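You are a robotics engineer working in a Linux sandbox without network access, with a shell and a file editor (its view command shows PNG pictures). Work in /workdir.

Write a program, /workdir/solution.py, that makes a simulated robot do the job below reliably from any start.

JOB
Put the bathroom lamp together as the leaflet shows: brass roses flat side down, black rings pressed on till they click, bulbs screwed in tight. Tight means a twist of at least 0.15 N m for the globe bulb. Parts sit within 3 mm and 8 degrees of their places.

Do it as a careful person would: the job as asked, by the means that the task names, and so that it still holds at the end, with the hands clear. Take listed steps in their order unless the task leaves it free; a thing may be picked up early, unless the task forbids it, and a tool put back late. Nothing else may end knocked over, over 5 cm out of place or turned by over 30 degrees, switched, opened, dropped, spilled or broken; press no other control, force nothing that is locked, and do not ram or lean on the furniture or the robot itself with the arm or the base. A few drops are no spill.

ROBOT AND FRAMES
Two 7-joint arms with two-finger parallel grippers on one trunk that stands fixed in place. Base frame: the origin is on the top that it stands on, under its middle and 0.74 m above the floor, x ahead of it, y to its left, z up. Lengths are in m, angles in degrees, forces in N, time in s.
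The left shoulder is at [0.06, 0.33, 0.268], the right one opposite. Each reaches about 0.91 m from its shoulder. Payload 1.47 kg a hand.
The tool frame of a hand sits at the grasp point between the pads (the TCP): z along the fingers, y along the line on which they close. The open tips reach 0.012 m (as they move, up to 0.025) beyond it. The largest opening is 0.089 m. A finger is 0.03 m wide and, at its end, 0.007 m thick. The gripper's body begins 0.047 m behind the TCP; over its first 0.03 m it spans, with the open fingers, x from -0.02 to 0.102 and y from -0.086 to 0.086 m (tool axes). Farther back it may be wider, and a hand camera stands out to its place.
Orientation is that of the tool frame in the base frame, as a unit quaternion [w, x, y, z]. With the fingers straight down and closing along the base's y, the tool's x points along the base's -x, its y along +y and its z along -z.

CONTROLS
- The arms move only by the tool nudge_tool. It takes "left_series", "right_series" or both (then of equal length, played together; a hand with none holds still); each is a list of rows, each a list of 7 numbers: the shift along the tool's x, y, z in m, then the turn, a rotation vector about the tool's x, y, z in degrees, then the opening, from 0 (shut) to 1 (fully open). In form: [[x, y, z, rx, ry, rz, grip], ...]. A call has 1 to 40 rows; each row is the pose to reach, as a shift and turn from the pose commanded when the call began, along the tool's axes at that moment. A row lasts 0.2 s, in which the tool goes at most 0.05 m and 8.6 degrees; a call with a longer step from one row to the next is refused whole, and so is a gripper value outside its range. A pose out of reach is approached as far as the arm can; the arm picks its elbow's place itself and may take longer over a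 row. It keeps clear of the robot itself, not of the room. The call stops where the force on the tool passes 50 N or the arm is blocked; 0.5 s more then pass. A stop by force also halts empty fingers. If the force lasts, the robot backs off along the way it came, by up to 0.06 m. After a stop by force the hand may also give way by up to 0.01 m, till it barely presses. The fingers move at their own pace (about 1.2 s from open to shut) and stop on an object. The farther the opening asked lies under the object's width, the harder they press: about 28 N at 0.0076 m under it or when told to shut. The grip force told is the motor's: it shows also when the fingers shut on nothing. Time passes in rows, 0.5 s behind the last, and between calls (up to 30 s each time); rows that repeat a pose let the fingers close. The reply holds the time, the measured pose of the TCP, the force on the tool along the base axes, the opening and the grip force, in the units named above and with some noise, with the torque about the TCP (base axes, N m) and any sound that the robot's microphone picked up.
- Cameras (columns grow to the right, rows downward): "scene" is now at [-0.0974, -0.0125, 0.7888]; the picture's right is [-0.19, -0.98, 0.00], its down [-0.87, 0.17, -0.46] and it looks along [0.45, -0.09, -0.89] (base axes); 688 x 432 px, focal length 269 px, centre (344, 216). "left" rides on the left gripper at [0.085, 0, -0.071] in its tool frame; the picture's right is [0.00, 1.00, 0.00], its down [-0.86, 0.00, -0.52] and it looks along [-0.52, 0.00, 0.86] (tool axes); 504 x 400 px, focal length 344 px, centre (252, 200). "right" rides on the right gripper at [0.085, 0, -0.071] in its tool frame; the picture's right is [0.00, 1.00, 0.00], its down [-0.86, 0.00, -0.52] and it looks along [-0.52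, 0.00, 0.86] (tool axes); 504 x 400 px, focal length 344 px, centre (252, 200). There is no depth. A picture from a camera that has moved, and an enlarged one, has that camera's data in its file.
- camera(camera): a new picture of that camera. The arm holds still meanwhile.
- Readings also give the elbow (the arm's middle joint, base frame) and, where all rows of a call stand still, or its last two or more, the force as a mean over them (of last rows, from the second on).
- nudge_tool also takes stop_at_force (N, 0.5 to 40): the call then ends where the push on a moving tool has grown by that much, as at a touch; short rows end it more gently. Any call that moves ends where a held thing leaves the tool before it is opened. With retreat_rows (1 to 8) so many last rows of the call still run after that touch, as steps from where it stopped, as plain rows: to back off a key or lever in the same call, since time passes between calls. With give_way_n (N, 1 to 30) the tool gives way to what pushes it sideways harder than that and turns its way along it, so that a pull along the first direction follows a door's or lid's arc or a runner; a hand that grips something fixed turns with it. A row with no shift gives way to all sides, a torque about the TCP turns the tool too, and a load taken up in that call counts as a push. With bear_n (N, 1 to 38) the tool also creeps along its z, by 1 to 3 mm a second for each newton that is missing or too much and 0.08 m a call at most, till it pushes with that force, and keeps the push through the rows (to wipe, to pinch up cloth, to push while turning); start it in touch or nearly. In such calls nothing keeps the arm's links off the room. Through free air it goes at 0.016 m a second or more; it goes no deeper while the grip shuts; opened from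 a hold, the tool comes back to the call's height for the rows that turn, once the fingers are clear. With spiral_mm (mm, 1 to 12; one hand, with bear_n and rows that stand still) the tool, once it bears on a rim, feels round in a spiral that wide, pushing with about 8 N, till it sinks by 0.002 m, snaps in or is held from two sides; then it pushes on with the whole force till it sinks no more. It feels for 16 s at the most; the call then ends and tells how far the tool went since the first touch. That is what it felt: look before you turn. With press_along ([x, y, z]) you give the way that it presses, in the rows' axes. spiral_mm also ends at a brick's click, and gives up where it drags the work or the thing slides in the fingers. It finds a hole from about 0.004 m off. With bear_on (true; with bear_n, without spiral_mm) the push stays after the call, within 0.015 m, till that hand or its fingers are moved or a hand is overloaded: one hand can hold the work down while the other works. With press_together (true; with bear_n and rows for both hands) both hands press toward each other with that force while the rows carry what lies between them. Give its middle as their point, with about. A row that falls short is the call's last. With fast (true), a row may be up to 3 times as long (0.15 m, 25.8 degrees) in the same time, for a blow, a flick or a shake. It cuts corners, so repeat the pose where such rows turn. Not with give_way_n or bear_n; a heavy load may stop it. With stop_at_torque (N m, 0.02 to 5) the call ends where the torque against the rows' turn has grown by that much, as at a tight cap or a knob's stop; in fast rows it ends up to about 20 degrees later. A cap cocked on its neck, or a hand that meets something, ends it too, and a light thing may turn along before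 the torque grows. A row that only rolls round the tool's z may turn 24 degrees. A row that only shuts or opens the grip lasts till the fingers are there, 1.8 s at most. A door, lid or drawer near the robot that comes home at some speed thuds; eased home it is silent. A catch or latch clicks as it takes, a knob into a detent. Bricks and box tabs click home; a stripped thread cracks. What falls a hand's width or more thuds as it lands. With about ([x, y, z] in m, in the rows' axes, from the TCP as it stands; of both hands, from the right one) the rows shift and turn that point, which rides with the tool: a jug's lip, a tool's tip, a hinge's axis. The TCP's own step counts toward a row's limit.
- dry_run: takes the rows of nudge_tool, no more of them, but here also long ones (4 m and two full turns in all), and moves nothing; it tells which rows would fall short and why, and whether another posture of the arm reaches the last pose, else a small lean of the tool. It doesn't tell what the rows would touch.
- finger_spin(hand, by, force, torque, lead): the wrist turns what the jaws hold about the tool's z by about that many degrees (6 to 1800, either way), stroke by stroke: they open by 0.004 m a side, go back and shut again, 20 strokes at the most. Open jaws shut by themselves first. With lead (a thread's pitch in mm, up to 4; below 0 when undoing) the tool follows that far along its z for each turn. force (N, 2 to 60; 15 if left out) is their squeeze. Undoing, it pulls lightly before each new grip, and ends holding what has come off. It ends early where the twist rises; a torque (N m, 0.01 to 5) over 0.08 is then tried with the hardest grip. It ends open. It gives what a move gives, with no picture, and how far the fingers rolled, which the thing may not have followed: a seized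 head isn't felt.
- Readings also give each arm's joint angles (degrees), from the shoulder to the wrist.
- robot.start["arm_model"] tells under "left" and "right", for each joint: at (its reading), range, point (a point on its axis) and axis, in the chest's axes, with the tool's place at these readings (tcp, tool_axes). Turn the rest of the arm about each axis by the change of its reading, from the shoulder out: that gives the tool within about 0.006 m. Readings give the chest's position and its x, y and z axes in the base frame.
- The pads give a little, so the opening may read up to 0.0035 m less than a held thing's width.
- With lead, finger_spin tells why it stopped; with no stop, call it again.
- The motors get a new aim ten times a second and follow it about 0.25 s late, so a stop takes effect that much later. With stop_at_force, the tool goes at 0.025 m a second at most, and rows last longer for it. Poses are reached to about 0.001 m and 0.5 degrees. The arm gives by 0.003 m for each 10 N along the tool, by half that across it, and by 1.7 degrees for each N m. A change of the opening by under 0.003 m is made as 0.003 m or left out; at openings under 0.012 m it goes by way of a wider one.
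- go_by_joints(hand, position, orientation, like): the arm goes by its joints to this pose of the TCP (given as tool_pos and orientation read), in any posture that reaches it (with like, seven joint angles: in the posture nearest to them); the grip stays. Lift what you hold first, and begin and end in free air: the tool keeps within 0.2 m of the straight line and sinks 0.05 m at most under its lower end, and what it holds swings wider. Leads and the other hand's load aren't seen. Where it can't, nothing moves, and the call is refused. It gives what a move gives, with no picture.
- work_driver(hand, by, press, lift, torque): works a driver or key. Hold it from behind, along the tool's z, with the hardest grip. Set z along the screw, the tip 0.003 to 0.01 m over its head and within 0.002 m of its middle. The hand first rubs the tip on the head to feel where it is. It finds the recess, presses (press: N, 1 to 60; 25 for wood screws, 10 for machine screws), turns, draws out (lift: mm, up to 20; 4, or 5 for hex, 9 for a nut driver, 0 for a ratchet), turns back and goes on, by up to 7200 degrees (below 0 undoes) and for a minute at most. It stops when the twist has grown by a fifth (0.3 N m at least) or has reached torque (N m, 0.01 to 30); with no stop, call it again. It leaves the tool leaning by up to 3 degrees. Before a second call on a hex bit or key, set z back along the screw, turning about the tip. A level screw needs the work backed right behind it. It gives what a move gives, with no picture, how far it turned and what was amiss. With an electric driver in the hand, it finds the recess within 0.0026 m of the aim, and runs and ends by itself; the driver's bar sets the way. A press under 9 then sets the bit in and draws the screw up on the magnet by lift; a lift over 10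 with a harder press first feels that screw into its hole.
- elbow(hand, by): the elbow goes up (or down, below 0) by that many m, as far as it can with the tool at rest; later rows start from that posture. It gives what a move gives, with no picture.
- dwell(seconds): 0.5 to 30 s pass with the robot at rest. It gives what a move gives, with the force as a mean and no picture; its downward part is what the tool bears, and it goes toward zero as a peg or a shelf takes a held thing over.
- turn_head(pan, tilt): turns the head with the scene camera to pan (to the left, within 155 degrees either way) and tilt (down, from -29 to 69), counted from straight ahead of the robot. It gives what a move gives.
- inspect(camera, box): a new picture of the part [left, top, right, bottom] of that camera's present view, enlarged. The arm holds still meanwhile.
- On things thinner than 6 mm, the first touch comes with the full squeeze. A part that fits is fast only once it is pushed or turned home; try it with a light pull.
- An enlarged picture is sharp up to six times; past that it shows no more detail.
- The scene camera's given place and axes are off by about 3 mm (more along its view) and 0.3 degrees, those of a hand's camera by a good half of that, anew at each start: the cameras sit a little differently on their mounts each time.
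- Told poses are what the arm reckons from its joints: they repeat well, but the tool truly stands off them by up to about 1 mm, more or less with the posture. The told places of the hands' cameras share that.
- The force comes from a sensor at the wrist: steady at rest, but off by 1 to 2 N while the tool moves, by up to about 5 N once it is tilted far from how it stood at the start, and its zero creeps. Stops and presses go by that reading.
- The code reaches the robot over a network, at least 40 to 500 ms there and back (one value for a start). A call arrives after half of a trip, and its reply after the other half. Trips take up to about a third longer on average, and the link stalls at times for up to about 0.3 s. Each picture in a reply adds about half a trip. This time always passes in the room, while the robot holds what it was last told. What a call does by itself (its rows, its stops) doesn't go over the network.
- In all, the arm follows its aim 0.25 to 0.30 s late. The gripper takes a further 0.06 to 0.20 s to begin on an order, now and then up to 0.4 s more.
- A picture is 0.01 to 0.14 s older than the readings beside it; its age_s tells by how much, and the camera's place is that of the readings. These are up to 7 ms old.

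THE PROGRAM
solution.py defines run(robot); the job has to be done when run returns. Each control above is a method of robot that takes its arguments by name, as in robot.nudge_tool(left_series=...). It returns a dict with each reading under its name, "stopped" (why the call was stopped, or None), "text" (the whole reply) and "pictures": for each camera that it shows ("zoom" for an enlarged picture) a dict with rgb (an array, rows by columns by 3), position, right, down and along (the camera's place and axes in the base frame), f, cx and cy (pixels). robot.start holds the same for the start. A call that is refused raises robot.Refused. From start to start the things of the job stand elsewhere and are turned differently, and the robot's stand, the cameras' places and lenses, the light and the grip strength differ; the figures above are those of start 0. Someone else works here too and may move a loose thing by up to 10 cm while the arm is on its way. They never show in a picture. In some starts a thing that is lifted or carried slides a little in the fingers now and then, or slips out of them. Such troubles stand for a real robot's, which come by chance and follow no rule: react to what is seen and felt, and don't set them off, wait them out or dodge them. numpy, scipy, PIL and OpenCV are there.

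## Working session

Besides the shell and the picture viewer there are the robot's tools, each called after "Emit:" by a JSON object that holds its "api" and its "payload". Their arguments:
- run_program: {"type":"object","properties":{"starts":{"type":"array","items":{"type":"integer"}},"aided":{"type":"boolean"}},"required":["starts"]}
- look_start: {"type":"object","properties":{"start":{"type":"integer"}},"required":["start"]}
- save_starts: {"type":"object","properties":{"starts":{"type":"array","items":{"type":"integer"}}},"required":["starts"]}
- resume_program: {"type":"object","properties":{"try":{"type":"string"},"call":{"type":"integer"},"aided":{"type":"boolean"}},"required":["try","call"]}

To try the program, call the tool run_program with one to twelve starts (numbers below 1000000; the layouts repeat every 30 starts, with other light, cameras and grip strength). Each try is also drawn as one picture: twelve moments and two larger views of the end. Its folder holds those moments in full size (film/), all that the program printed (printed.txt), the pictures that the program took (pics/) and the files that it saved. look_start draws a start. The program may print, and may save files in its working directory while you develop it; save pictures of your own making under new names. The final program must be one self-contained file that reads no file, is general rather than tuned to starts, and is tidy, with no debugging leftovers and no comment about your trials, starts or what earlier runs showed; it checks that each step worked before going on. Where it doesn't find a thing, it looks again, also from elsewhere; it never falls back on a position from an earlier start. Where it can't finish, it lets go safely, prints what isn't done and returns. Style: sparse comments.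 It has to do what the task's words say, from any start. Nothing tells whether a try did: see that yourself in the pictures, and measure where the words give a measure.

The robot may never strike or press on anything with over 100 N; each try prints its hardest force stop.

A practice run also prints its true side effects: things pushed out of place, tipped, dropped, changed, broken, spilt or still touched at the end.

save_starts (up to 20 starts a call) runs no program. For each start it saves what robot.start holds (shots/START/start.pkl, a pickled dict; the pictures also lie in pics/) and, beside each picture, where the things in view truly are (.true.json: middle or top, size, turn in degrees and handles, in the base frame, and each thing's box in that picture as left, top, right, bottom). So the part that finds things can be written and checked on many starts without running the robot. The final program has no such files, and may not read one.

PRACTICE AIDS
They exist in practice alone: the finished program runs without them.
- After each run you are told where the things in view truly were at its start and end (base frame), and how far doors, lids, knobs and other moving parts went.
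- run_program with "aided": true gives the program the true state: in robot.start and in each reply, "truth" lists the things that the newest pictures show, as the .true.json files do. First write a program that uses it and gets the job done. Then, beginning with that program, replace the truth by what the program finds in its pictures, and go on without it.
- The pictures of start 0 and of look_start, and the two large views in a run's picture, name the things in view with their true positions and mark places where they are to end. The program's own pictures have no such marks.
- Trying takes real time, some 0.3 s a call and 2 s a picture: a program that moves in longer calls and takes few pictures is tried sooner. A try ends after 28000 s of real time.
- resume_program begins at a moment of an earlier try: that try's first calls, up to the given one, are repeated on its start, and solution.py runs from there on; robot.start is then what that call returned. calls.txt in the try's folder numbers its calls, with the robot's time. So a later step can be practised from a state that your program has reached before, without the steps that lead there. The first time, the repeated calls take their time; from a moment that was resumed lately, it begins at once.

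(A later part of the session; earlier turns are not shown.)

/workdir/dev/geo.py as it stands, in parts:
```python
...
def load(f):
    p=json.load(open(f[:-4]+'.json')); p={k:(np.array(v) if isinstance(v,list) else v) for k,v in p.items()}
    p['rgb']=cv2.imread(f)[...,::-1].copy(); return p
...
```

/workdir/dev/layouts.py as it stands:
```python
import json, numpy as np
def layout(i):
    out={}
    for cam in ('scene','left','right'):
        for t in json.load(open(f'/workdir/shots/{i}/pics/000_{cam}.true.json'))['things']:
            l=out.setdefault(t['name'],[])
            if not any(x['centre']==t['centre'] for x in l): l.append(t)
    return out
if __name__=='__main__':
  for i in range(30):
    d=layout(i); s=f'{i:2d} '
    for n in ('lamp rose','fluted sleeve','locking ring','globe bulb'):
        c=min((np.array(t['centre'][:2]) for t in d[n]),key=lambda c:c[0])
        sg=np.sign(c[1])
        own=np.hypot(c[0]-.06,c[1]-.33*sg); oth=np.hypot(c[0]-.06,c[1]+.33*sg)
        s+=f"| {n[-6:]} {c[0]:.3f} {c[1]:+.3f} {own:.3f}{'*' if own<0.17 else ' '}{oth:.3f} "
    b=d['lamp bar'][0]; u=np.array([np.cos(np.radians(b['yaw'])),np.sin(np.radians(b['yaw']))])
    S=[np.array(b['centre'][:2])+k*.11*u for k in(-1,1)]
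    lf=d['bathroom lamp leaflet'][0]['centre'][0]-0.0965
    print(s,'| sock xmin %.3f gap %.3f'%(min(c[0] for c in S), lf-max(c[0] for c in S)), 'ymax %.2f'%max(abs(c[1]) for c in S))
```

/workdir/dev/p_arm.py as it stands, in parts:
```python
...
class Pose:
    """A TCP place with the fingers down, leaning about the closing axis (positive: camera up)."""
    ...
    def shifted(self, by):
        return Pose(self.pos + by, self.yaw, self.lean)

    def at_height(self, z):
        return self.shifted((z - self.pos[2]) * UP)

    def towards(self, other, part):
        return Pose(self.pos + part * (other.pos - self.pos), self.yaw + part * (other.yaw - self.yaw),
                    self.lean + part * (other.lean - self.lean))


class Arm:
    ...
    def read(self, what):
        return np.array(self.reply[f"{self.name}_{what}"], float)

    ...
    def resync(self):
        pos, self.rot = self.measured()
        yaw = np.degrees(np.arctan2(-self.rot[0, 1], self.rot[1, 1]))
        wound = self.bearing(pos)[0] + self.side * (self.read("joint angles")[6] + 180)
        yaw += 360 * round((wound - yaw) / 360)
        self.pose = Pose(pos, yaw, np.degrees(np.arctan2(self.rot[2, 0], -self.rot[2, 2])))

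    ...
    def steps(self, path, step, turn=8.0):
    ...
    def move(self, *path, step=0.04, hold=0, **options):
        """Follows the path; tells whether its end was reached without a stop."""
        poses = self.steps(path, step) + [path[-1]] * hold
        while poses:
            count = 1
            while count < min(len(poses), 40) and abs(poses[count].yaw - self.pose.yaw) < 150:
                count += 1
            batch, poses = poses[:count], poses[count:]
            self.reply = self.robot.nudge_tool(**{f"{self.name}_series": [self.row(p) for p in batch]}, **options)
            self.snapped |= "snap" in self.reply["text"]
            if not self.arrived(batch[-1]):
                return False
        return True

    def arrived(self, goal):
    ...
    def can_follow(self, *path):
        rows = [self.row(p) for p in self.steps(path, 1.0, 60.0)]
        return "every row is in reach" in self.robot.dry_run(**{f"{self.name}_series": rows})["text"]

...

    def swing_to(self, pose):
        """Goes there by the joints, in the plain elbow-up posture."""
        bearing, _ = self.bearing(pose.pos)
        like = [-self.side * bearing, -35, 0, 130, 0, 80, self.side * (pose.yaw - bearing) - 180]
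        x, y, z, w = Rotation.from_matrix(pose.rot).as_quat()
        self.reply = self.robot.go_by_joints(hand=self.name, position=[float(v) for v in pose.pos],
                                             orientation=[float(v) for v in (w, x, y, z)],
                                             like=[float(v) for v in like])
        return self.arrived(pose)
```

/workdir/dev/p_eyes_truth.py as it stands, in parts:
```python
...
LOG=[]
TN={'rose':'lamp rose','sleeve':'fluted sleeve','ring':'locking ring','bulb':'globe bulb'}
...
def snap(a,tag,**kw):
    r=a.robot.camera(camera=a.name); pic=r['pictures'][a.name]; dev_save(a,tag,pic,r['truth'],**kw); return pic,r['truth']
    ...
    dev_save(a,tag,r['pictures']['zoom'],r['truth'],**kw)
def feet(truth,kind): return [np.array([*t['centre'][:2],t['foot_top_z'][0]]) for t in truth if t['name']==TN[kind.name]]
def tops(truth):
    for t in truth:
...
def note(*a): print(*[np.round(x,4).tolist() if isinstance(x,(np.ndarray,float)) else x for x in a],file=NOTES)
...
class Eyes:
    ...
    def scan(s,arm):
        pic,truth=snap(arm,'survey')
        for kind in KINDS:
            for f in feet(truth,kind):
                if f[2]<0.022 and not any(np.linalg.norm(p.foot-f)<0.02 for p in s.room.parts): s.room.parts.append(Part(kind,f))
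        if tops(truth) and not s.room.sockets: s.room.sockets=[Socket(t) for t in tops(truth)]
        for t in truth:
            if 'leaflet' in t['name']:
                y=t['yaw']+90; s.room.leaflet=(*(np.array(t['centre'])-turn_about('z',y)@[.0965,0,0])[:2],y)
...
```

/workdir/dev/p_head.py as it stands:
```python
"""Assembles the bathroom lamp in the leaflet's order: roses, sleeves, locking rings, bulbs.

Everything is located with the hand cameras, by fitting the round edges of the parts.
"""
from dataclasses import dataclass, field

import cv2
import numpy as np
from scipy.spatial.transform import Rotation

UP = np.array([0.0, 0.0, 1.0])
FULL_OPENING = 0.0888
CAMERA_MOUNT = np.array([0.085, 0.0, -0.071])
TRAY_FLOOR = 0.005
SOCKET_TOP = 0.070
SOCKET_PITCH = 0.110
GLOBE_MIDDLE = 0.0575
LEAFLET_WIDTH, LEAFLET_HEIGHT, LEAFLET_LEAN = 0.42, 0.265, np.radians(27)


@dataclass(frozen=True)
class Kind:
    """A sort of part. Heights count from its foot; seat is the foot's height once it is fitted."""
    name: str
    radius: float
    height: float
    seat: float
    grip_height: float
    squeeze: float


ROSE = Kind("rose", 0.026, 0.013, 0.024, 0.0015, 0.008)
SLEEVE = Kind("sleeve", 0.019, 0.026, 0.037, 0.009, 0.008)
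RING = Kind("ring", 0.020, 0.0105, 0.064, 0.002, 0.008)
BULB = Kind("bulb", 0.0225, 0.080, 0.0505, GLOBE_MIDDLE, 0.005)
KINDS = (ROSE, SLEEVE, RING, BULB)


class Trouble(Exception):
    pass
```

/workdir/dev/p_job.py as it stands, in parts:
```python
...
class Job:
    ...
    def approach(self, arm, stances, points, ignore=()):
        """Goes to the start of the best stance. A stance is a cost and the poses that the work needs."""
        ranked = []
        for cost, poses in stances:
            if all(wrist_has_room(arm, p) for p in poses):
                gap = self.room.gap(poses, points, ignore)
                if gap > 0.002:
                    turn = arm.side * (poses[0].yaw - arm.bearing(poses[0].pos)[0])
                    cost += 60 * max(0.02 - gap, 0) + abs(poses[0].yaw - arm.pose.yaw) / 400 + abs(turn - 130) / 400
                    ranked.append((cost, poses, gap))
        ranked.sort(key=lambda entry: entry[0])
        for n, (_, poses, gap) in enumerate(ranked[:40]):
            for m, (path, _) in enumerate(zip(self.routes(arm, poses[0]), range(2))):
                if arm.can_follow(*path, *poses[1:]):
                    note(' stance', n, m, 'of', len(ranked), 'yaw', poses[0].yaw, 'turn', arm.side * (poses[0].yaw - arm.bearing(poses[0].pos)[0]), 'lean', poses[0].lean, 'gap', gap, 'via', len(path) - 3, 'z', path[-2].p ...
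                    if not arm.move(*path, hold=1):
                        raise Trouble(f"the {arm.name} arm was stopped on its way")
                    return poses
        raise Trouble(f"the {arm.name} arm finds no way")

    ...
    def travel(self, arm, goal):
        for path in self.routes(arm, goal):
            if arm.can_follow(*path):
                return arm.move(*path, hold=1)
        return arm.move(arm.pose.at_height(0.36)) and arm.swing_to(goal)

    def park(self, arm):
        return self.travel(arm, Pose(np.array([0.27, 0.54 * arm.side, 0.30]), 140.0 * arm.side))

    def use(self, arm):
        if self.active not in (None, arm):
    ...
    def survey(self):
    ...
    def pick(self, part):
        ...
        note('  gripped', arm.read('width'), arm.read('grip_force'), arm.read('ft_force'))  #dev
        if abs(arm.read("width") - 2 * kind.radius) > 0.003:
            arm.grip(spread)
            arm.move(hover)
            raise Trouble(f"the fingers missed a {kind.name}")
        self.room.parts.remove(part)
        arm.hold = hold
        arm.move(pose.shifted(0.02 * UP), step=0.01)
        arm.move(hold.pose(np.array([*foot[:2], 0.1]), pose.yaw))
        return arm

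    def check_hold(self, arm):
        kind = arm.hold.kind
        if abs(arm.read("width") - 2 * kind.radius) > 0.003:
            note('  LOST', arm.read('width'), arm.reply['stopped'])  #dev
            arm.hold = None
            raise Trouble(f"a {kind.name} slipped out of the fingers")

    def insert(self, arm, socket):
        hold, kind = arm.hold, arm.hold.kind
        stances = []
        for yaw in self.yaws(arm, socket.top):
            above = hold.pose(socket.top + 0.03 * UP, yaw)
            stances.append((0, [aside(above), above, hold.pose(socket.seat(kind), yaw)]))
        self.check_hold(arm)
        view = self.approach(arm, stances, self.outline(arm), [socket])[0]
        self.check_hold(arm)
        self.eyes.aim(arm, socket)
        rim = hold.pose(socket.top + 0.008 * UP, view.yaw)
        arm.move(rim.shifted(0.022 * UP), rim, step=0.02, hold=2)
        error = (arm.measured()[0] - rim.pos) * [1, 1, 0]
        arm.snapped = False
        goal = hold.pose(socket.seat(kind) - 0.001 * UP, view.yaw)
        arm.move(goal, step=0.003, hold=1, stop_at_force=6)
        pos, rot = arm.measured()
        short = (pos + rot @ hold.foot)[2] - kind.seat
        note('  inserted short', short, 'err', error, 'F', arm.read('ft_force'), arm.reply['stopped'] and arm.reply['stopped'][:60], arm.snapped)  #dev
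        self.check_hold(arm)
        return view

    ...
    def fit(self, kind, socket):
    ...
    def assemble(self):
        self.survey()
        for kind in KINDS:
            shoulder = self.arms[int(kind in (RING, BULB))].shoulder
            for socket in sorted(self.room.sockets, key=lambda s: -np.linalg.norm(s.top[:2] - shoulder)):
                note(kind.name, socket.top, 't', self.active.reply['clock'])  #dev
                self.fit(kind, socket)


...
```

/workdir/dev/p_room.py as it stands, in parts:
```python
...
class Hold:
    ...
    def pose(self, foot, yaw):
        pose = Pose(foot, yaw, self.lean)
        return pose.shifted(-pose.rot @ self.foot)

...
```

```bash
cd /workdir && cat runs/015_start18/out.txt; python3 -c "
import pickle;s=pickle.load(open('shots/0/start.pkl','rb'));m=s['arm_model']['right'];print(m)" | cut -c1-1500
```

```text
Pose(pos=array([0.2129, 0.1136, 0.1648]), yaw=np.float64(-59.5892344083322), lean=np.float64(0.0)) [175.3 -61.7 -82.  117.8 -61.3  83.5  -7. ] [ 0.3179 -0.2989  0.4131]
{'at': [103.74, -31.37, -86.66, 109.31, -32.5, 75.25, -153.18], 'range': [[-175.0, 175.0], [-116.0, 118.0], [-175.0, 175.0], [-3.0, 181.0], [-175.0, 175.0], [-95.0, 178.0], [-175.0, 175.0]], 'point': [[0.06, -0.33, 0.0], [0.06, -0.33, 0.0], [0.0962, -0.4782, 0.2502], [0.1465, -0.4632, 0.2518], [0.4757, -0.3433, 0.2281], [0.4757, -0.3433, 0.2281], [0.5436, -0.309, 0.1312]], 'axis': [[0.0, 0.0, 1.0], [-0.9714, -0.2376, 0.0], [0.1237, -0.5057, 0.8538], [-0.2591, 0.8141, 0.5197], [0.8631, 0.4366, -0.2537], [-0.4514, 0.8923, -0.0001], [0.0009, 0.0004, -1.0]], 'slides': [False, False, False, False, False, False, False], 'tcp': [0.5438, -0.3089, -0.0186], 'tool_axes': [[-1.0, -0.0003, -0.0009], [-0.0003, 1.0, 0.0004], [0.0009, 0.0004, -1.0]]}
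```

```bash
cd /workdir && sed -i "/arm_model/d" solution.py
```

```text
(no output)
```

Emit:
{"api": "resume_program", "payload": {"try": "runs/013_start18", "call": 208}}

```text
start 18: the program crashed; ended at 315 s after 10 calls; force stops 0; side effects: ml bulb is still touched; picture: runs/016_start18/film.png
truly, at the start (base frame, m): lamp bar middle [0.248, 0.07, 0.035], turned -55.0 degrees; lamp rose middle [0.182, 0.35, 0.012], turned -90.0 degrees; fluted sleeve middle [0.182, 0.435, 0.018], turned -90.0 degrees; lamp rose middle [0.27, 0.35, 0.012], turned -90.0 degrees; fluted sleeve middle [0.27, 0.435, 0.018], turned -90.0 degrees; lamp rose middle [0.358, 0.35, 0.012], turned -90.0 degrees; fluted sleeve middle [0.358, 0.435, 0.018], turned -90.0 degrees; locking ring middle [0.185, -0.21, 0.01], turned -88.0 degrees; globe bulb middle [0.188, -0.294, 0.045], turned -88.0 degrees; locking ring middle [0.273, -0.206, 0.01], turned -88.0 degrees; globe bulb middle [0.276, -0.291, 0.045], turned -88.0 degrees; locking ring middle [0.361, -0.203, 0.01], turned -88.0 degrees; globe bulb middle [0.364, -0.288, 0.045], turned -88.0 degrees; bathroom lamp leaflet middle [0.517, 0.08, 0.133], turned -90.0 degrees; blue sleeve tray middle [0.27, 0.39, 0.006], turned -90.0 degrees; blue bulb tray middle [0.275, -0.251, 0.011], turned -88.0 degrees
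truly, at the end (base frame, m): lamp bar middle [0.248, 0.07, 0.035], turned -55.0 degrees; lamp rose middle [0.185, 0.16, 0.031], turned -174.0 degrees; fluted sleeve middle [0.185, 0.16, 0.05], turned -123.0 degrees; lamp rose middle [0.249, 0.07, 0.031], turned -129.0 degrees; fluted sleeve middle [0.249, 0.07, 0.05], turned -111.0 degrees; lamp rose middle [0.311, -0.02, 0.031], turned -39.0 degrees; fluted sleeve middle [0.311, -0.021, 0.05], turned -144.0 degrees; locking ring middle [0.311, -0.02, 0.069], turned -102.0 degrees; globe bulb middle [0.188, -0.294, 0.045], turned -88.0 degrees; locking ring middle [0.248, 0.07, 0.069], turned -75.0 degrees; globe bulb middle [0.276, -0.291, 0.045], turned -88.0 degrees; locking ring middle [0.185, 0.16, 0.069], turned -30.0 degrees; globe bulb middle [0.198, 0.122, 0.144], turned -20.0 degrees; blue sleeve tray middle [0.27, 0.39, 0.006], turned -90.0 degrees; bathroom lamp leaflet middle [0.517, 0.08, 0.133], turned -90.0 degrees; blue bulb tray middle [0.275, -0.251, 0.011], turned -88.0 degrees
Traceback (most recent call last):
  File "solution.py", line 181, in run
    a.swing_to(g.shifted(0.02*UP)); say('swing')
    ~~~~~~~~~~^^^^^^^^^^^^^^^^^^^^
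  File "solution.py", line 164, in swing_to
    self.reply = self.robot.go_by_joints(hand=self.name, position=[float(v) for v in pose.pos],
                 ~~~~~~~~~~~~~~~~~~~~~~~^^^^^^^^^^^^^^^^^^^^^^^^^^^^^^^^^^^^^^^^^^^^^^^^^^^^^^^
Refused: it found no way there; nothing moved
```

```bash
cd /workdir && cat runs/016_start18/out.txt
```

```text
Pose(pos=array([0.2129, 0.1136, 0.1648]), yaw=np.float64(-59.5892344083322), lean=np.float64(0.0)) [175.3 -61.7 -82.  117.8 -61.3  83.5  -7. ] [ 0.3179 -0.2989  0.4131]
elbow 303.9 [0.2128 0.1132 0.1647] [175.2 -21.2 -99.1 121.9 -25.3  57.4 -30.7] [ 0.178  -0.2878  0.5379] ['right hand out of reach, approached as far as the arm can: row 1']
moved 304.9 [0.2085 0.1223 0.1653] [175.3 -38.  -92.4 118.9 -42.5  66.1 -17.8] [ 0.2461 -0.292   0.498 ] ['right hand out of reach, approached as far as the arm can: row 1 (row 1: joint 1 at its end (1 is at the shoulder); short by 0.009 m and 0.0 degrees)', "right joints allow a turn about the tool's z of: [190.0, -160.0]"]
held 305.9 [0.2087 0.1223 0.1651] [175.3 -37.9 -92.4 118.9 -42.4  66.  -17.9] [ 0.2459 -0.2931  0.4981] ['right hand out of reach, approached as far as the arm can: row 1 (row 1: joint 1 at its end (1 is at the shoulder); short by 0.022 m and 0.0 degrees)', "right joints allow a turn about the tool's z of: [190.0, -160.0]"]
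updown 307.1 [0.2091 0.1234 0.1673] [175.5 -37.9 -92.4 118.5 -42.2  66.3 -18.1] [ 0.2451 -0.2919  0.4978] ['right hand out of reach, approached as far as the arm can: row 2 (row 2: joint 1 at its end (1 is at the shoulder); short by 0.004 m and 0.0 degrees)', "right joints allow a turn about the tool's z of: [190.0, -160.0]"]
updown 308.3 [0.2089 0.1249 0.1694] [175.2 -37.9 -92.1 118.5 -42.   66.  -17.7] [ 0.2451 -0.2929  0.4979] ['right hand out of reach, approached as far as the arm can: row 2 (row 2: joint 1 at its end (1 is at the shoulder); short by 0.004 m and 0.0 degrees)', "right joints allow a turn about the tool's z of: [190.0, -160.0]"]
updown 309.5 [0.2094 0.1267 0.1712] [175.6 -37.9 -92.3 117.9 -41.9  66.3 -17.8] [ 0.245  -0.291   0.4982] ['right hand out of reach, approached as far as the arm can: row 2 (row 2: joint 1 at its end (1 is at the shoulder); short by 0.004 m and 1.0 degrees)', "right joints allow a turn about the tool's z of: [190.0, -160.0]"]
elbow 310.6 [0.2093 0.1266 0.1712] [175.6 -37.9 -92.3 117.9 -41.9  66.3 -17.8] [ 0.2452 -0.2919  0.4981] ['right hand out of reach, approached as far as the arm can: row 1']
there and back 314.4 [0.1976 0.1225 0.1697] [175.4 -35.2 -92.  119.6 -39.9  64.9 -18. ] [ 0.2339 -0.291   0.5061] ['right hand out of reach, approached as far as the arm can: row 15 (row 15: joint 1 at its end (1 is at the shoulder); short by 0.04 m and 0.0 degrees)', "right joints allow a turn about the tool's z of: [200.0, -160.0]"]
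```

```bash
cd /workdir && cat dev/p_head.py dev/p_arm.py > solution.py && cat >> solution.py <<'E'
def run(robot):
    import sys; sys.stdout=open('out.txt','w',buffering=1)
    L,a=Arm(robot,'left'),Arm(robot,'right')
    for b in (L,a):
        p=b.pose.pos.copy(); p[2]=0.36; p[0]=min(p[0],0.40); b.move(Pose(p,0.0))
    L.swing_to(Pose(np.array([0.27,0.54,0.3]),140))
    def say(t): print(t,a.reply['clock'],a.read('tool_pos').round(3),a.read('joint angles'),a.read('elbow').round(2),[l[:90] for l in a.reply['text'].split('\n') if not l.startswith(('left_','right_','chest','clock'))])
    T=Pose(np.array([0.30,-0.29,0.17]),-125.0); S=Pose(np.array([0.185,0.16,0.17]),-59.0)
    a.swing_to(T.at_height(0.3)); say('swing')
    a.move(T); say('tray')
    a.move(T,hold=30); say('held')
    for k in range(3):
        a.move(T.shifted(-0.05*UP),T,step=0.005); say('updown')
    for k in range(3):
        a.move(S); say('socket')
        a.move(S.shifted(-0.05*UP),S,step=0.005); say('updown')
        a.move(T); say('tray')
    a.reply=robot.elbow(hand='right',by=0.15); say('elbow')
    a.move(Pose(T.pos,-250)); say('turned')
    a.move(Pose(T.pos,-30)); say('turned')
    a.move(T); say('turned')
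    a.reply=robot.elbow(hand='right',by=0.15); say('elbow')
    for k in range(1,6):
        a.move(T.towards(S,k/5)); say('go')
E
```

```text
(no output)
```

Emit:
{"api": "run_program", "payload": {"starts": [18], "aided": true}}

```text
start 18: the program ran to its end; ended at 79 s after 29 calls; force stops 0; side effects: none; picture: runs/017_start18/film.png
truly, at the start (base frame, m): lamp bar middle [0.248, 0.07, 0.035], turned -55.0 degrees; lamp rose middle [0.182, 0.35, 0.012], turned -90.0 degrees; fluted sleeve middle [0.182, 0.435, 0.018], turned -90.0 degrees; lamp rose middle [0.27, 0.35, 0.012], turned -90.0 degrees; fluted sleeve middle [0.27, 0.435, 0.018], turned -90.0 degrees; lamp rose middle [0.358, 0.35, 0.012], turned -90.0 degrees; fluted sleeve middle [0.358, 0.435, 0.018], turned -90.0 degrees; locking ring middle [0.185, -0.21, 0.01], turned -88.0 degrees; globe bulb middle [0.188, -0.294, 0.045], turned -88.0 degrees; locking ring middle [0.273, -0.206, 0.01], turned -88.0 degrees; globe bulb middle [0.276, -0.291, 0.045], turned -88.0 degrees; locking ring middle [0.361, -0.203, 0.01], turned -88.0 degrees; globe bulb middle [0.364, -0.288, 0.045], turned -88.0 degrees; bathroom lamp leaflet middle [0.517, 0.08, 0.133], turned -90.0 degrees; blue sleeve tray middle [0.27, 0.39, 0.006], turned -90.0 degrees; blue bulb tray middle [0.275, -0.251, 0.011], turned -88.0 degrees
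truly, at the end (base frame, m): lamp bar middle [0.248, 0.07, 0.035], turned -55.0 degrees; lamp rose middle [0.182, 0.35, 0.012], turned -90.0 degrees; lamp rose middle [0.27, 0.35, 0.012], turned -90.0 degrees; fluted sleeve middle [0.27, 0.435, 0.018], turned -90.0 degrees; lamp rose middle [0.358, 0.35, 0.012], turned -90.0 degrees; fluted sleeve middle [0.358, 0.435, 0.018], turned -90.0 degrees; locking ring middle [0.185, -0.21, 0.01], turned -88.0 degrees; globe bulb middle [0.188, -0.294, 0.045], turned -88.0 degrees; locking ring middle [0.273, -0.206, 0.01], turned -88.0 degrees; blue sleeve tray middle [0.27, 0.39, 0.006], turned -90.0 degrees; bathroom lamp leaflet middle [0.517, 0.08, 0.133], turned -90.0 degrees; blue bulb tray middle [0.275, -0.251, 0.011], turned -88.0 degrees
```

```bash
cd /workdir && cat runs/017_start18/out.txt
```

```text
swing 8.2 [ 0.3   -0.291  0.3  ] [ 16.2 -48.   -4.6 143.5  -3.4  84.3 -41.2] [-0.11 -0.38  0.5 ] []
tray 9.8 [ 0.3   -0.291  0.17 ] [ 15.5 -45.4  -6.1 163.6  -4.8  61.8 -41.2] [-0.1  -0.38  0.51] ["right joints allow a turn about the tool's z of: [260.0, -200.0]"]
held 16.8 [ 0.3  -0.29  0.17] [ 15.5 -45.5  -6.  163.6  -4.8  61.7 -41.2] [-0.11 -0.38  0.51] ["right joints allow a turn about the tool's z of: [260.0, -200.0]"]
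updown 21.5 [ 0.3  -0.29  0.17] [ 15.6 -45.6  -5.9 163.6  -4.7  61.8 -41.1] [-0.1  -0.38  0.51] ["right joints allow a turn about the tool's z of: [260.0, -200.0]"]
updown 26.4 [ 0.3  -0.29  0.17] [ 15.6 -45.4  -6.  163.6  -4.8  61.6 -41.2] [-0.1  -0.38  0.51] ["right joints allow a turn about the tool's z of: [260.0, -200.0]"]
updown 31.1 [ 0.3  -0.29  0.17] [ 15.5 -45.6  -6.  163.7  -4.8  61.7 -41.2] [-0.1  -0.38  0.51] ["right joints allow a turn about the tool's z of: [260.0, -200.0]"]
socket 34.3 [0.194 0.124 0.17 ] [ 48.6   5.   25.4 121.6  -2.4  54.  -40.4] [ 0.09 -0.26  0.56] ['right hand out of reach, approached as far as the arm can: row 12 (row 12: the arm would m', "right joints allow a turn about the tool's z of: [210.0, -130.0]"]
updown 35.5 [0.193 0.125 0.168] [ 48.6   5.2  25.5 121.7  -2.5  53.6 -40.2] [ 0.09 -0.26  0.56] ['right hand out of reach, approached as far as the arm can: row 2 (row 2: the arm would mee', "right joints allow a turn about the tool's z of: [210.0, 0.0]"]
tray 38.7 [ 0.301 -0.29   0.171] [ 15.1 -45.4  -5.5 163.5  -4.3  61.5 -41.9] [-0.11 -0.38  0.51] ["right joints allow a turn about the tool's z of: [260.0, -200.0]"]
socket 42.0 [0.195 0.125 0.17 ] [ 47.7   5.1  26.3 121.5  -2.7  53.9 -40.4] [ 0.09 -0.26  0.56] ['right hand out of reach, approached as far as the arm can: row 12 (row 12: the arm would m', "right joints allow a turn about the tool's z of: [210.0, -130.0]"]
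updown 43.0 [0.195 0.125 0.17 ] [ 47.7   5.2  26.3 121.4  -2.7  53.9 -40.3] [ 0.09 -0.26  0.56] ['right hand out of reach, approached as far as the arm can: row 1 (row 1: the arm would mee', "right joints allow a turn about the tool's z of: [210.0, 0.0]"]
tray 46.0 [ 0.3   -0.291  0.171] [ 14.5 -45.5  -5.3 163.5  -4.   62.  -42.5] [-0.11 -0.38  0.51] ["right joints allow a turn about the tool's z of: [260.0, -200.0]"]
socket 49.2 [0.194 0.124 0.17 ] [ 47.    4.9  27.2 121.8  -3.2  53.8 -39.9] [ 0.09 -0.26  0.56] ['right hand out of reach, approached as far as the arm can: row 12 (row 12: the arm would m', "right joints allow a turn about the tool's z of: [210.0, -130.0]"]
updown 50.4 [0.193 0.125 0.168] [ 47.1   5.3  27.2 121.7  -3.4  53.6 -39.5] [ 0.09 -0.26  0.56] ['right hand out of reach, approached as far as the arm can: row 2 (row 2: the arm would mee', "right joints allow a turn about the tool's z of: [210.0, 0.0]"]
tray 54.2 [ 0.302 -0.289  0.17 ] [ 15.2 -44.8  -5.6 163.2  -4.5  61.5 -41.8] [-0.1  -0.38  0.51] ["right joints allow a turn about the tool's z of: [260.0, -200.0]"]
elbow 55.3 [ 0.302 -0.29   0.171] [ 15.2 -44.9  -5.6 163.2  -4.5  61.6 -41.8] [-0.1  -0.38  0.51] ['right hand out of reach, approached as far as the arm can: row 1']
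turned 59.3 [ 0.302 -0.29   0.171] [-12.6 -47.1  21.3 162.4  17.1  64.1  64.2] [-0.11 -0.27  0.5 ] ["right joints allow a turn about the tool's z of: [140.0, -320.0]"]
turned 67.2 [ 0.301 -0.29   0.17 ] [  36.8  -49.5  -26.5  162.6  -21.7   65.3 -121.9] [-0.08 -0.46  0.49] ["right joints allow a turn about the tool's z of: [360.0, -100.0]"]
turned 70.4 [ 0.301 -0.29   0.17 ] [ 15.4 -44.7  -5.7 163.2  -4.7  61.7 -41.6] [-0.1  -0.38  0.51] ["right joints allow a turn about the tool's z of: [260.0, -200.0]"]
elbow 71.5 [ 0.301 -0.29   0.17 ] [ 15.4 -44.7  -5.8 163.2  -4.7  61.7 -41.7] [-0.1  -0.38  0.51] ['right hand out of reach, approached as far as the arm can: row 1']
go 73.0 [ 0.278 -0.2    0.17 ] [ 27.8 -41.8   3.  161.8   2.2  60.4 -39.4] [-0.08 -0.4   0.52] ["right joints allow a turn about the tool's z of: [260.0, -200.0]"]
go 75.1 [ 0.255 -0.111  0.17 ] [ 37.5 -32.   10.5 155.5   6.7  56.5 -38.9] [-0.03 -0.39  0.54] ["right joints allow a turn about the tool's z of: [260.0, -200.0]"]
go 76.6 [ 0.232 -0.021  0.17 ] [ 43.1 -18.9  17.3 145.3   7.   53.3 -39.4] [ 0.02 -0.35  0.56] ["right joints allow a turn about the tool's z of: [260.0, -140.0]"]
go 78.1 [0.208 0.07  0.17 ] [ 46.2  -4.3  23.2 131.5   2.   52.6 -39.9] [ 0.06 -0.3   0.56] ["right joints allow a turn about the tool's z of: [210.0, -130.0]"]
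go 79.3 [0.195 0.124 0.169] [ 48.3   5.2  25.7 121.4  -2.7  54.  -40.6] [ 0.09 -0.26  0.56] ['right hand out of reach, approached as far as the arm can: row 2 (row 2: the arm would mee', "right joints allow a turn about the tool's z of: [210.0, -130.0]"]
```

```bash
cd /workdir && python3 - <<'E'
s=open('dev/p_arm.py').read()
s=s.replace("""    def swing_to(self""","""    def straighten(self):
        \"\"\"Brings the elbow back over the arm; out to the side it runs the shoulder into its stop.\"\"\"
        if abs(self.read("joint angles")[2]) > 15:
            self.reply = self.robot.elbow(hand=self.name, by=0.3)
            self.resync()

    def swing_to(self""")
s=s.replace("""            if not self.arrived(batch[-1]):
""","""            if not self.arrived(batch[-1]):
                if 'by as much as was asked' not in self.reply['text']: note('  !!', self.read('joint angles'), [l[:200] for l in self.reply['text'].split('\\n') if not l.startswith(('left_','right_','chest','clock'))])  #dev
""")
s=s.replace("self.steps(path, 1.0, 60.0)]","self.steps(path, 0.1, 24.0)][:40]")
open('dev/p_arm.py','w').write(s)
s=open('dev/p_head.py').read()
s=s.replace('0.037, 0.009, 0.008','0.037, 0.004, 0.008')
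open('dev/p_head.py','w').write(s)
s=open('dev/p_job.py').read()
s=s.replace("""        arm.move(hold.pose(np.array([*foot[:2], 0.1]), pose.yaw))
""","""        arm.move(hold.pose(np.array([*foot[:2], 0.1]), pose.yaw))
        note('  J', arm.read('joint angles'))  #dev
        arm.straighten()
        note('  J', arm.read('joint angles'))  #dev
""")
s=s.replace("""        return self.travel(arm, Pose(np.array([0.27, 0.54 * arm.side, 0.30]), 140.0 * arm.side))
""","""        self.travel(arm, Pose(np.array([0.27, 0.54 * arm.side, 0.30]), 140.0 * arm.side))
        arm.straighten()
""")
s=s.replace("""        arm.move(rim.shifted(0.022 * UP), rim, step=0.02, hold=2)
""","""        note('  J', arm.read('joint angles'))  #dev
        if not arm.move(rim.shifted(0.022 * UP), rim, step=0.02, hold=2):
            raise Trouble("cannot get over the socket")
""")
s=s.replace("""        self.check_hold(arm)
        return view
""","""        self.check_hold(arm)
        if short > 0.012:
            raise Trouble("stuck")
        return view
""")
s=s.replace("""                self.fit(kind, socket)
""","""                for _ in range(3):
                    try:
                        self.fit(kind, socket)
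                        break
                    except Trouble as trouble:
                        arm = self.active
                        note('TROUBLE', trouble, 't', arm.reply['clock'], arm.pose.pos, [l[:200] for l in arm.reply['text'].split('\\n') if not l.startswith(('left_','right_','chest','clock'))])
                        _, truth = snap(arm, 'trouble')
                        if arm.hold and abs(arm.read('width') - 2 * kind.radius) < 0.003:
                            return
                        arm.hold = None
                        arm.move(arm.pose.at_height(0.3))
                        self.room.parts = []
                        self.survey()
                else:
                    return
""")
s=s.replace("""                    if not arm.move(*path, hold=1):
""","""                    if not arm.move(*path, hold=1):
                        if arm.hold:
                            self.check_hold(arm)
""")
open('dev/p_job.py','w').write(s)
s=open('dev/p_eyes_truth.py').read()
s=s.replace("if t['name']==TN[kind.name]]\ndef tops","if t['name']==TN[kind.name] and t['tilt']<10]\ndef tops")
s=s.replace("        pic,truth=snap(arm,'survey')\n","        pic,truth=snap(arm,'survey')\n        if len(LOG)>3: note('  loose',[(t['name'][-6:],t['centre'],t['tilt']) for t in truth if t['name'] in TN.values() and (t['tilt']>3 or t['foot_top_z'][0]<0.003)])\n")
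open('dev/p_eyes_truth.py','w').write(s)
E
cat dev/p_head.py dev/p_arm.py dev/p_room.py dev/p_eyes_truth.py dev/p_job.py > solution.py
```

```text
(no output)
```

Emit:
{"api": "run_program", "payload": {"starts": [18,29,3,22], "aided": true}}

```text
start 18: the program ran to its end; ended at 236 s after 155 calls; force stops 0; side effects: ml sleeve is still touched; picture: runs/018_start18/film.png
truly, at the start (base frame, m): lamp bar middle [0.248, 0.07, 0.035], turned -55.0 degrees; lamp rose middle [0.182, 0.35, 0.012], turned -90.0 degrees; fluted sleeve middle [0.182, 0.435, 0.018], turned -90.0 degrees; lamp rose middle [0.27, 0.35, 0.012], turned -90.0 degrees; fluted sleeve middle [0.27, 0.435, 0.018], turned -90.0 degrees; lamp rose middle [0.358, 0.35, 0.012], turned -90.0 degrees; fluted sleeve middle [0.358, 0.435, 0.018], turned -90.0 degrees; locking ring middle [0.185, -0.21, 0.01], turned -88.0 degrees; globe bulb middle [0.188, -0.294, 0.045], turned -88.0 degrees; locking ring middle [0.273, -0.206, 0.01], turned -88.0 degrees; globe bulb middle [0.276, -0.291, 0.045], turned -88.0 degrees; locking ring middle [0.361, -0.203, 0.01], turned -88.0 degrees; globe bulb middle [0.364, -0.288, 0.045], turned -88.0 degrees; bathroom lamp leaflet middle [0.517, 0.08, 0.133], turned -90.0 degrees; blue sleeve tray middle [0.27, 0.39, 0.006], turned -90.0 degrees; blue bulb tray middle [0.275, -0.251, 0.011], turned -88.0 degrees
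truly, at the end (base frame, m): lamp bar middle [0.248, 0.07, 0.035], turned -55.0 degrees; lamp rose middle [0.185, 0.159, 0.031], turned -40.0 degrees; fluted sleeve middle [0.182, 0.435, 0.018], turned -90.0 degrees; lamp rose middle [0.249, 0.069, 0.031], turned -49.0 degrees; fluted sleeve middle [0.272, 0.54, 0.285], turned -42.0 degrees; lamp rose middle [0.312, -0.02, 0.031], turned -39.0 degrees; fluted sleeve middle [0.312, -0.02, 0.05], turned -114.0 degrees; locking ring middle [0.185, -0.21, 0.01], turned -88.0 degrees; globe bulb middle [0.188, -0.294, 0.045], turned -88.0 degrees; locking ring middle [0.273, -0.206, 0.01], turned -88.0 degrees; globe bulb middle [0.276, -0.291, 0.045], turned -88.0 degrees; locking ring middle [0.361, -0.203, 0.01], turned -88.0 degrees; globe bulb middle [0.364, -0.288, 0.045], turned -88.0 degrees; blue sleeve tray middle [0.27, 0.39, 0.006], turned -90.0 degrees; blue bulb tray middle [0.275, -0.251, 0.011], turned -88.0 degrees

start 29: the program ran to its end; ended at 167 s after 118 calls; force stops 0; side effects: none; picture: runs/018_start29/film.png
truly, at the start (base frame, m): lamp bar middle [0.243, 0.138, 0.035], turned -152.0 degrees; lamp rose middle [0.199, 0.383, 0.012], turned -92.0 degrees; fluted sleeve middle [0.203, 0.468, 0.018], turned -92.0 degrees; lamp rose middle [0.287, 0.379, 0.012], turned -92.0 degrees; fluted sleeve middle [0.291, 0.464, 0.018], turned -92.0 degrees; lamp rose middle [0.375, 0.376, 0.012], turned -92.0 degrees; fluted sleeve middle [0.379, 0.461, 0.018], turned -92.0 degrees; locking ring middle [0.221, -0.216, 0.01], turned -91.0 degrees; globe bulb middle [0.22, -0.301, 0.045], turned -91.0 degrees; locking ring middle [0.309, -0.218, 0.01], turned -91.0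 degrees; globe bulb middle [0.307, -0.303, 0.045], turned -91.0 degrees; locking ring middle [0.397, -0.22, 0.01], turned -91.0 degrees; globe bulb middle [0.395, -0.305, 0.045], turned -91.0 degrees; bathroom lamp leaflet middle [0.517, 0.08, 0.133], turned -90.0 degrees; blue bulb tray middle [0.308, -0.263, 0.011], turned -91.0 degrees
truly, at the end (base frame, m): lamp bar middle [0.243, 0.138, 0.035], turned -152.0 degrees; lamp rose middle [0.244, 0.138, 0.031], turned -90.0 degrees; lamp rose middle [0.319, 0.41, 0.012], turned -5.0 degrees; fluted sleeve middle [0.291, 0.464, 0.018], turned -92.0 degrees; lamp rose middle [0.34, 0.19, 0.031], turned -13.0 degrees; fluted sleeve middle [0.379, 0.461, 0.018], turned -92.0 degrees; locking ring middle [0.221, -0.216, 0.01], turned -91.0 degrees; globe bulb middle [0.22, -0.301, 0.045], turned -91.0 degrees; locking ring middle [0.309, -0.218, 0.01], turned -91.0 degrees; globe bulb middle [0.307, -0.303, 0.045], turned -91.0 degrees; locking ring middle [0.397, -0.22, 0.01], turned -91.0 degrees; globe bulb middle [0.395, -0.305, 0.045], turned -91.0 degrees; blue sleeve tray middle [0.289, 0.419, 0.006], turned -92.0 degrees; blue bulb tray middle [0.308, -0.263, 0.011], turned -91.0 degrees

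start 3: the program ran to its end; ended at 340 s after 212 calls; force stops 0; side effects: ml ring is still touched; picture: runs/018_start3/film.png
truly, at the start (base frame, m): lamp bar middle [0.283, -0.133, 0.035], turned 65.0 degrees; lamp rose middle [0.192, 0.165, 0.012], turned -84.0 degrees; fluted sleeve middle [0.183, 0.25, 0.018], turned -84.0 degrees; lamp rose middle [0.279, 0.174, 0.012], turned -84.0 degrees; fluted sleeve middle [0.271, 0.258, 0.018], turned -84.0 degrees; lamp rose middle [0.367, 0.182, 0.012], turned -84.0 degrees; fluted sleeve middle [0.359, 0.267, 0.018], turned -84.0 degrees; locking ring middle [0.188, -0.401, 0.01], turned -88.0 degrees; globe bulb middle [0.192, -0.485, 0.045], turned -88.0 degrees; locking ring middle [0.276, -0.397, 0.01], turned -88.0 degrees; globe bulb middle [0.28, -0.482, 0.045], turned -88.0 degrees; locking ring middle [0.364, -0.393, 0.01], turned -88.0 degrees; globe bulb middle [0.367, -0.478, 0.045], turned -88.0 degrees; bathroom lamp leaflet middle [0.517, -0.12, 0.133], turned -90.0 degrees; blue bulb tray middle [0.278, -0.442, 0.011], turned -88.0 degrees; blue sleeve tray middle [0.275, 0.214, 0.006], turned -84.0 degrees
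truly, at the end (base frame, m): lamp bar middle [0.283, -0.133, 0.035], turned 65.0 degrees; lamp rose middle [0.329, -0.033, 0.031], turned -76.0 degrees; fluted sleeve middle [0.329, -0.033, 0.05], turned -75.0 degrees; lamp rose middle [0.283, -0.133, 0.031], turned -63.0 degrees; fluted sleeve middle [0.283, -0.133, 0.05], turned -81.0 degrees; lamp rose middle [0.237, -0.233, 0.031], turned -38.0 degrees; fluted sleeve middle [0.237, -0.233, 0.05], turned -105.0 degrees; locking ring middle [0.266, -0.543, 0.277], turned -134.0 degrees; globe bulb middle [0.192, -0.485, 0.045], turned -88.0 degrees; locking ring middle [0.283, -0.133, 0.069], turned -87.0 degrees; globe bulb middle [0.28, -0.482, 0.045], turned -88.0 degrees; locking ring middle [0.33, -0.033, 0.069], turned -67.0 degrees; globe bulb middle [0.367, -0.478, 0.045], turned -88.0 degrees; blue bulb tray middle [0.278, -0.442, 0.011], turned -88.0 degrees; blue sleeve tray middle [0.275, 0.214, 0.006], turned -84.0 degrees

start 22: the program ran to its end; ended at 653 s after 293 calls; force stops 0; side effects: none; picture: runs/018_start22/film.png
truly, at the start (base frame, m): lamp bar middle [0.243, 0.0, 0.035], turned -143.0 degrees; lamp rose middle [0.184, 0.29, 0.012], turned -97.0 degrees; fluted sleeve middle [0.194, 0.374, 0.018], turned -97.0 degrees; lamp rose middle [0.272, 0.28, 0.012], turned -97.0 degrees; fluted sleeve middle [0.281, 0.364, 0.018], turned -97.0 degrees; lamp rose middle [0.359, 0.269, 0.012], turned -97.0 degrees; fluted sleeve middle [0.369, 0.354, 0.018], turned -97.0 degrees; locking ring middle [0.212, -0.314, 0.01], turned -93.0 degrees; globe bulb middle [0.207, -0.399, 0.045], turned -93.0 degrees; locking ring middle [0.3, -0.318, 0.01], turned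 -93.0 degrees; globe bulb middle [0.295, -0.403, 0.045], turned -93.0 degrees; locking ring middle [0.388, -0.323, 0.01], turned -93.0 degrees; globe bulb middle [0.383, -0.408, 0.045], turned -93.0 degrees; bathroom lamp leaflet middle [0.517, -0.02, 0.133], turned -90.0 degrees; blue bulb tray middle [0.297, -0.363, 0.011], turned -93.0 degrees; blue sleeve tray middle [0.276, 0.319, 0.006], turned -97.0 degrees
truly, at the end (base frame, m): lamp bar middle [0.243, -0.001, 0.035], turned -143.0 degrees; lamp rose middle [0.243, 0.0, 0.031], turned -129.0 degrees; fluted sleeve middle [0.243, -0.001, 0.05], turned -152.0 degrees; lamp rose middle [0.33, 0.066, 0.031], turned -51.0 degrees; fluted sleeve middle [0.33, 0.066, 0.05], turned -99.0 degrees; lamp rose middle [0.155, -0.067, 0.031], turned -62.0 degrees; fluted sleeve middle [0.155, -0.067, 0.05], turned -118.0 degrees; locking ring middle [0.155, -0.067, 0.069], turned -69.0 degrees; globe bulb middle [0.155, -0.067, 0.091], turned 44.0 degrees; locking ring middle [0.243, -0.001, 0.069], turned -85.0 degrees; globe bulb middle [0.243, -0.001, 0.091], turned -4.0 degrees; locking ring middle [0.33, 0.066, 0.069], turned -69.0 degrees; globe bulb middle [0.33, 0.066, 0.091], turned -28.0 degrees; blue bulb tray middle [0.297, -0.363, 0.011], turned -93.0 degrees; blue sleeve tray middle [0.276, 0.319, 0.006], turned -97.0 degrees
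```

```bash
cd /workdir && for s in 18 29 3; do echo == $s; grep -B6 -A1 -E "TROUBLE|!!|LOST" runs/018_start$s/out.txt | cut -c1-330 | head -24; done; echo == 22; grep -E "TROUBLE|!!|LOST|shift|spin" runs/018_start22/out.txt | cut -c1-200
```

```text
== 18
rose [0.248, 0.07, 0.07] t 41.7
 stance 0 0 of 126 yaw 130.4403 turn 125.0 lean 0.0 gap 0.0215 via 0 z 0.1188
  gripped 0.0536 25.7 [-0.2, 0.0, 0.4]
  J [-1.7, -50.5, -4.7, 173.9, -4.2, 56.7, -52.1]
  J [-1.7, -50.5, -4.7, 173.9, -4.2, 56.7, -52.1]
 stance 0 0 of 32 yaw 90.8698 turn 138.4746 lean 0.0 gap 0.0333 via 0 z 0.1238
  !! [-1.7, -50.5, -4.7, 173.9, -4.2, 56.6, -52.1] ["left joints allow a turn about the tool's z of: [180.0, -260.0]", 'stopped in row 1 (left hand): the held thing left the tool; the commanded pose is now the measured one']
  LOST 0.0437 stopped in row 1 (left hand): the held thing left the tool; the commanded pose is now the measured one
TROUBLE a rose slipped out of the fingers t 54.6 [0.271, 0.3503, 0.1236] ["left joints allow a turn about the tool's z of: [180.0, -260.0]", 'stopped in row 1 (left hand): the held thing left the tool; the commanded pose is now the measured one']
  loose []
--
  J [24.4, -30.4, 23.3, 161.5, 15.9, 48.0, -65.4]
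  inserted short 0.0001 err [-0.0002, -0.0003, 0.0] F [-0.2, -0.3, 0.9] stopped in row 20 (left hand): the force on the tool changed False
  check [0.001, -0.001, 0.0]
rose [0.1849, 0.1601, 0.07] t 105.4
 stance 4 0 of 47 yaw 174.3099 turn 164.9963 lean -15.0 gap 0.0207 via 0 z 0.1219
  gripped 0.0437 0.0 [-0.3, -0.1, 0.1]
TROUBLE the fingers missed a rose t 121.3 [0.182, 0.35, 0.1219] ["left joints allow a turn about the tool's z of: [50.0, -80.0]"]
  loose []
--
  J [-10.3, -44.7, -18.0, 169.3, -15.5, 55.2, -102.8]
  J [-21.4, -43.2, -5.6, 169.7, -4.9, 53.7, -111.1]
 stance 0 0 of 32 yaw 90.8698 turn 138.4746 lean 0.0 gap 0.0436 via 0 z 0.1281
  in hand shift [0.0005, -0.0006, 0.0003] tilt 0 w 0.0379 22.1
== 29
rose [0.243, 0.138, 0.07] t 41.9
 stance 0 0 of 140 yaw 127.1809 turn 115.0 lean 0.0 gap 0.0212 via 0 z 0.1188
  gripped 0.0536 25.4 [0.1, -0.1, 0.8]
  J [-9.5, -43.6, -3.0, 170.9, -2.7, 52.5, -62.6]
  J [-9.5, -43.6, -3.0, 170.9, -2.7, 52.5, -62.6]
 stance 0 0 of 32 yaw 98.6252 turn 136.8466 lean 0.0 gap 0.0317 via 0 z 0.1238
  !! [-9.5, -43.5, -3.0, 170.9, -2.7, 52.5, -62.6] ["left joints allow a turn about the tool's z of: [160.0, -290.0]", 'head pan, tilt: [14.0, 62.1]', 'stopped in row 1 (left hand): the held thing left the tool; the commanded pose is now the measured one']
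  LOST 0.0437 stopped in row 1 (left hand): the held thing left the tool; the commanded pose is now the measured one
TROUBLE a rose slipped out of the fingers t 52.1 [0.287, 0.3786, 0.1234] ["left joints allow a turn about the tool's z of: [160.0, -290.0]", 'head pan, tilt: [14.0, 62.1]', 'stopped in row 1 (left hand): the held thing left the tool; the commanded pose is now the measured one']
  loose [('p rose', [0.319, 0.41, 0.012], 180)]
--
 stance 0 0 of 26 yaw 88.6252 turn 125.257 lean 15.0 gap 0.0278 via 0 z 0.1269
  in hand shift [-0.0002, 0.0005, 0.0002] tilt 0 w 0.0524 21.7
  J [6.2, -55.5, 23.0, 175.0, 39.2, 59.4, -91.7]
  inserted short -0.0003 err [0.001, -0.0002, 0.0] F [-0.3, 0.4, 0.5] None False
  check [0.001, 0.0, 0.0]
rose [0.1459, 0.0864, 0.07] t 100.5
TROUBLE no rose is in sight t 100.5 [0.243, 0.138, 0.13] ["left joints allow a turn about the tool's z of: [170.0, -280.0]", 'head pan, tilt: [14.0, 62.1]']
  loose [('p rose', [0.319, 0.41, 0.012], 180)]
  loose [('p rose', [0.319, 0.41, 0.012], 180)]
  loose [('p rose', [0.319, 0.41, 0.012], 180)]
TROUBLE no rose is in sight t 121.7 [0.3456, 0.0, 0.3542] ["left joints allow a turn about the tool's z of: [30.0, -310.0]", 'head pan, tilt: [14.0, 62.1]']
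  loose [('p rose', [0.319, 0.41, 0.012], 180)]
  loose [('p rose', [0.319, 0.41, 0.012], 180)]
== 3
rose [0.2365, -0.2327, 0.07] t 16.0
 stance 0 0 of 155 yaw 9.262 turn 35.0 lean 0.0 gap 0.0216 via 0 z 0.1188
  gripped 0.0529 27.2 [-0.2, -0.2, 0.4]
  !! [28.6, -15.6, -2.9, 151.8, -1.2, 43.8, -144.1] ["left joints allow a turn about the tool's z of: [30.0, -360.0]", 'stopped in row 2 (left hand): the held thing left the tool; the commanded pose is now the measured one']
  J [28.6, -15.6, -2.9, 151.8, -1.2, 43.8, -144.1]
  J [28.6, -15.6, -2.9, 151.8, -1.2, 43.8, -144.1]
  LOST 0.0444 stopped in row 2 (left hand): the held thing left the tool; the commanded pose is now the measured one
TROUBLE a rose slipped out of the fingers t 29.8 [0.3671, 0.1819, 0.1237] ["left joints allow a turn about the tool's z of: [30.0, -360.0]", 'stopped in row 2 (left hand): the held thing left the tool; the commanded pose is now the measured one']
  loose []
--
  gripped 0.0405 22.0 [-0.1, 0.2, 0.5]
  J [0.1, -84.9, -51.1, 174.1, -36.0, 88.9, -91.1]
  J [-34.8, -63.6, -13.5, 176.7, -0.1, 75.1, -126.2]
 stance 0 0 of 22 yaw -96.1333 turn 110.0406 lean 15.0 gap 0.0641 via 1 z 0.1289
  in hand shift [0.0009, -0.0005, -0.0005] tilt 0 w 0.0405 27.6
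  J [-9.2, -71.0, 5.6, 180.7, 21.4, 71.7, -98.3]
  !! [3.0, -65.6, 16.8, 181.1, 33.6, 63.1, -88.6] ["right hand out of reach, approached as far as the arm can: row 5 (row 5: the arm would meet the robot's body; short by 0.01 m and 0.0 degrees)", "right joints allow a turn about the tool's z of: [0.0, -80.0]"]
TROUBLE cannot get over the socket t 331.9 [0.2367, -0.2324, 0.1168] ["right hand out of reach, approached as far as the arm can: row 5 (row 5: the arm would meet the robot's body; short by 0.01 m and 0.0 degrees)", "right joints allow a turn about the tool's z of: [0.0, -80.0]"]
== 22
  in hand shift [-0.001, 0.0002, 0.0011] tilt 0 w 0.052 26.9
TROUBLE the fingers missed a rose t 50.5 [0.272, 0.28, 0.1188] ["left joints allow a turn about the tool's z of: [180.0, -270.0]"]
  in hand shift [-0.0003, 0.0005, 0.0007] tilt 0 w 0.0536 23.1
  in hand shift [0.0006, 0.0008, 0.0012] tilt 0 w 0.0528 23.4
  in hand shift [-0.0001, 0.0003, 0.0002] tilt 0 w 0.0384 27.3
  in hand shift [-0.0001, -0.0003, 0.0002] tilt 0 w 0.0388 27.4
  in hand shift [-0.0004, 0.0003, 0.0009] tilt 0 w 0.0388 22.4
  in hand shift [-0.0004, -0.0005, -0.0001] tilt 0 w 0.0408 22.3
  in hand shift [-0.0009, -0.0003, -0.0] tilt 0 w 0.0396 27.4
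  in hand shift [0.0008, -0.0002, -0.0005] tilt 0 w 0.0404 27.1
  in hand shift [0.001, 0.0005, -0.0007] tilt 1 w 0.0444 17.5
  spin None 720.0 [0.3309, 0.0668, 0.1183] 137.1 []
  spin the twist at the wrist rose to the torque asked for 336.0 [0.3307, 0.0668, 0.1155] 93.7 []
  in hand shift [0.0017, 0.0003, 0.0002] tilt 0 w 0.044 17.5
  spin None 720.0 [0.2427, -0.0004, 0.12] 132.9 []
  spin the twist at the wrist rose to the torque asked for 360.0 [0.2428, -0.0009, 0.1178] 85.2 []
  in hand shift [-0.0003, -0.0002, 0.0001] tilt 0 w 0.0444 18.3
  spin None 720.0 [0.1555, -0.0675, 0.1191] 107.7 []
  spin the twist at the wrist rose to the torque asked for 354.0 [0.1554, -0.0676, 0.1171] 59.2 []
```

```bash
cd /workdir && tail -8 runs/018_start18/out.txt | cut -c1-330; python3 - <<'E'
import pickle,numpy as np,sys
sys.path.insert(0,'dev')
for s in (18,22,3):
    L=pickle.load(open(f'runs/018_start{s}/log.pkl','rb'))
    for i,e in enumerate(L):
        if e['tag']=='trouble':
            print(s,i,[(t['centre'],t['tilt']) for t in L[i-1]['truth'] if 'rose' in t['name'] and t['centre'][2]<0.02],'->',[(t['centre'],t['tilt']) for t in L[i+1]['truth'] if 'rose' in t['name'] and t['centre'][2]<0.02])
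from layouts import layout
r=[]
for i in range(30):
    b=layout(i)['lamp bar'][0]; u=np.array([np.cos(np.radians(b['yaw'])),np.sin(np.radians(b['yaw']))])
    S=[np.array(b['centre'][:2])+k*.11*u for k in(-1,1)]
    r.append((round(min(np.hypot(c[0]-.06,c[1]-.33*g) for c in S for g in (1,-1)),3),round(max(np.hypot(c[0]-.06,c[1]-.33*g) for c in S for g in (1,-1)),3),i))
print(sorted(r)[:6],sorted(r,key=lambda x:-x[1])[:4])
E
```

```text
  gripped 0.0379 21.8 [-0.2, -0.1, 0.1]
  J [-10.3, -44.7, -18.0, 169.3, -15.5, 55.2, -102.8]
  J [-21.4, -43.2, -5.6, 169.7, -4.9, 53.7, -111.1]
 stance 0 0 of 32 yaw 90.8698 turn 138.4746 lean 0.0 gap 0.0436 via 0 z 0.1281
  in hand shift [0.0005, -0.0006, 0.0003] tilt 0 w 0.0379 22.1
  J [12.3, -37.0, 37.3, 161.5, 27.1, 52.8, -62.5]
  inserted short 0.0306 err [0.0007, 0.0006, -0.0] F [-0.5, -0.1, 0.2] stopped in row 6 (left hand): the force on the tool changed  False
TROUBLE stuck t 226.7 [0.2485, 0.0705, 0.0957] ["left joints allow a turn about the tool's z of: [130.0, -260.0]", "stopped in row 6 (left hand): the force on the tool changed by as much as was asked; the commanded pose now lies on the row's line, as far along as the tool got"]
18 8 [([0.182, 0.35, 0.012], 0), ([0.27, 0.35, 0.012], 0)] -> [([0.182, 0.35, 0.012], 0), ([0.271, 0.352, 0.012], 0)]
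18 17 [([0.182, 0.35, 0.012], 0)] -> [([0.239, 0.357, 0.012], 0)]Traceback (most recent call last):
  File "<stdin>", line 7, in <module>
IndexError: list index out of range
```

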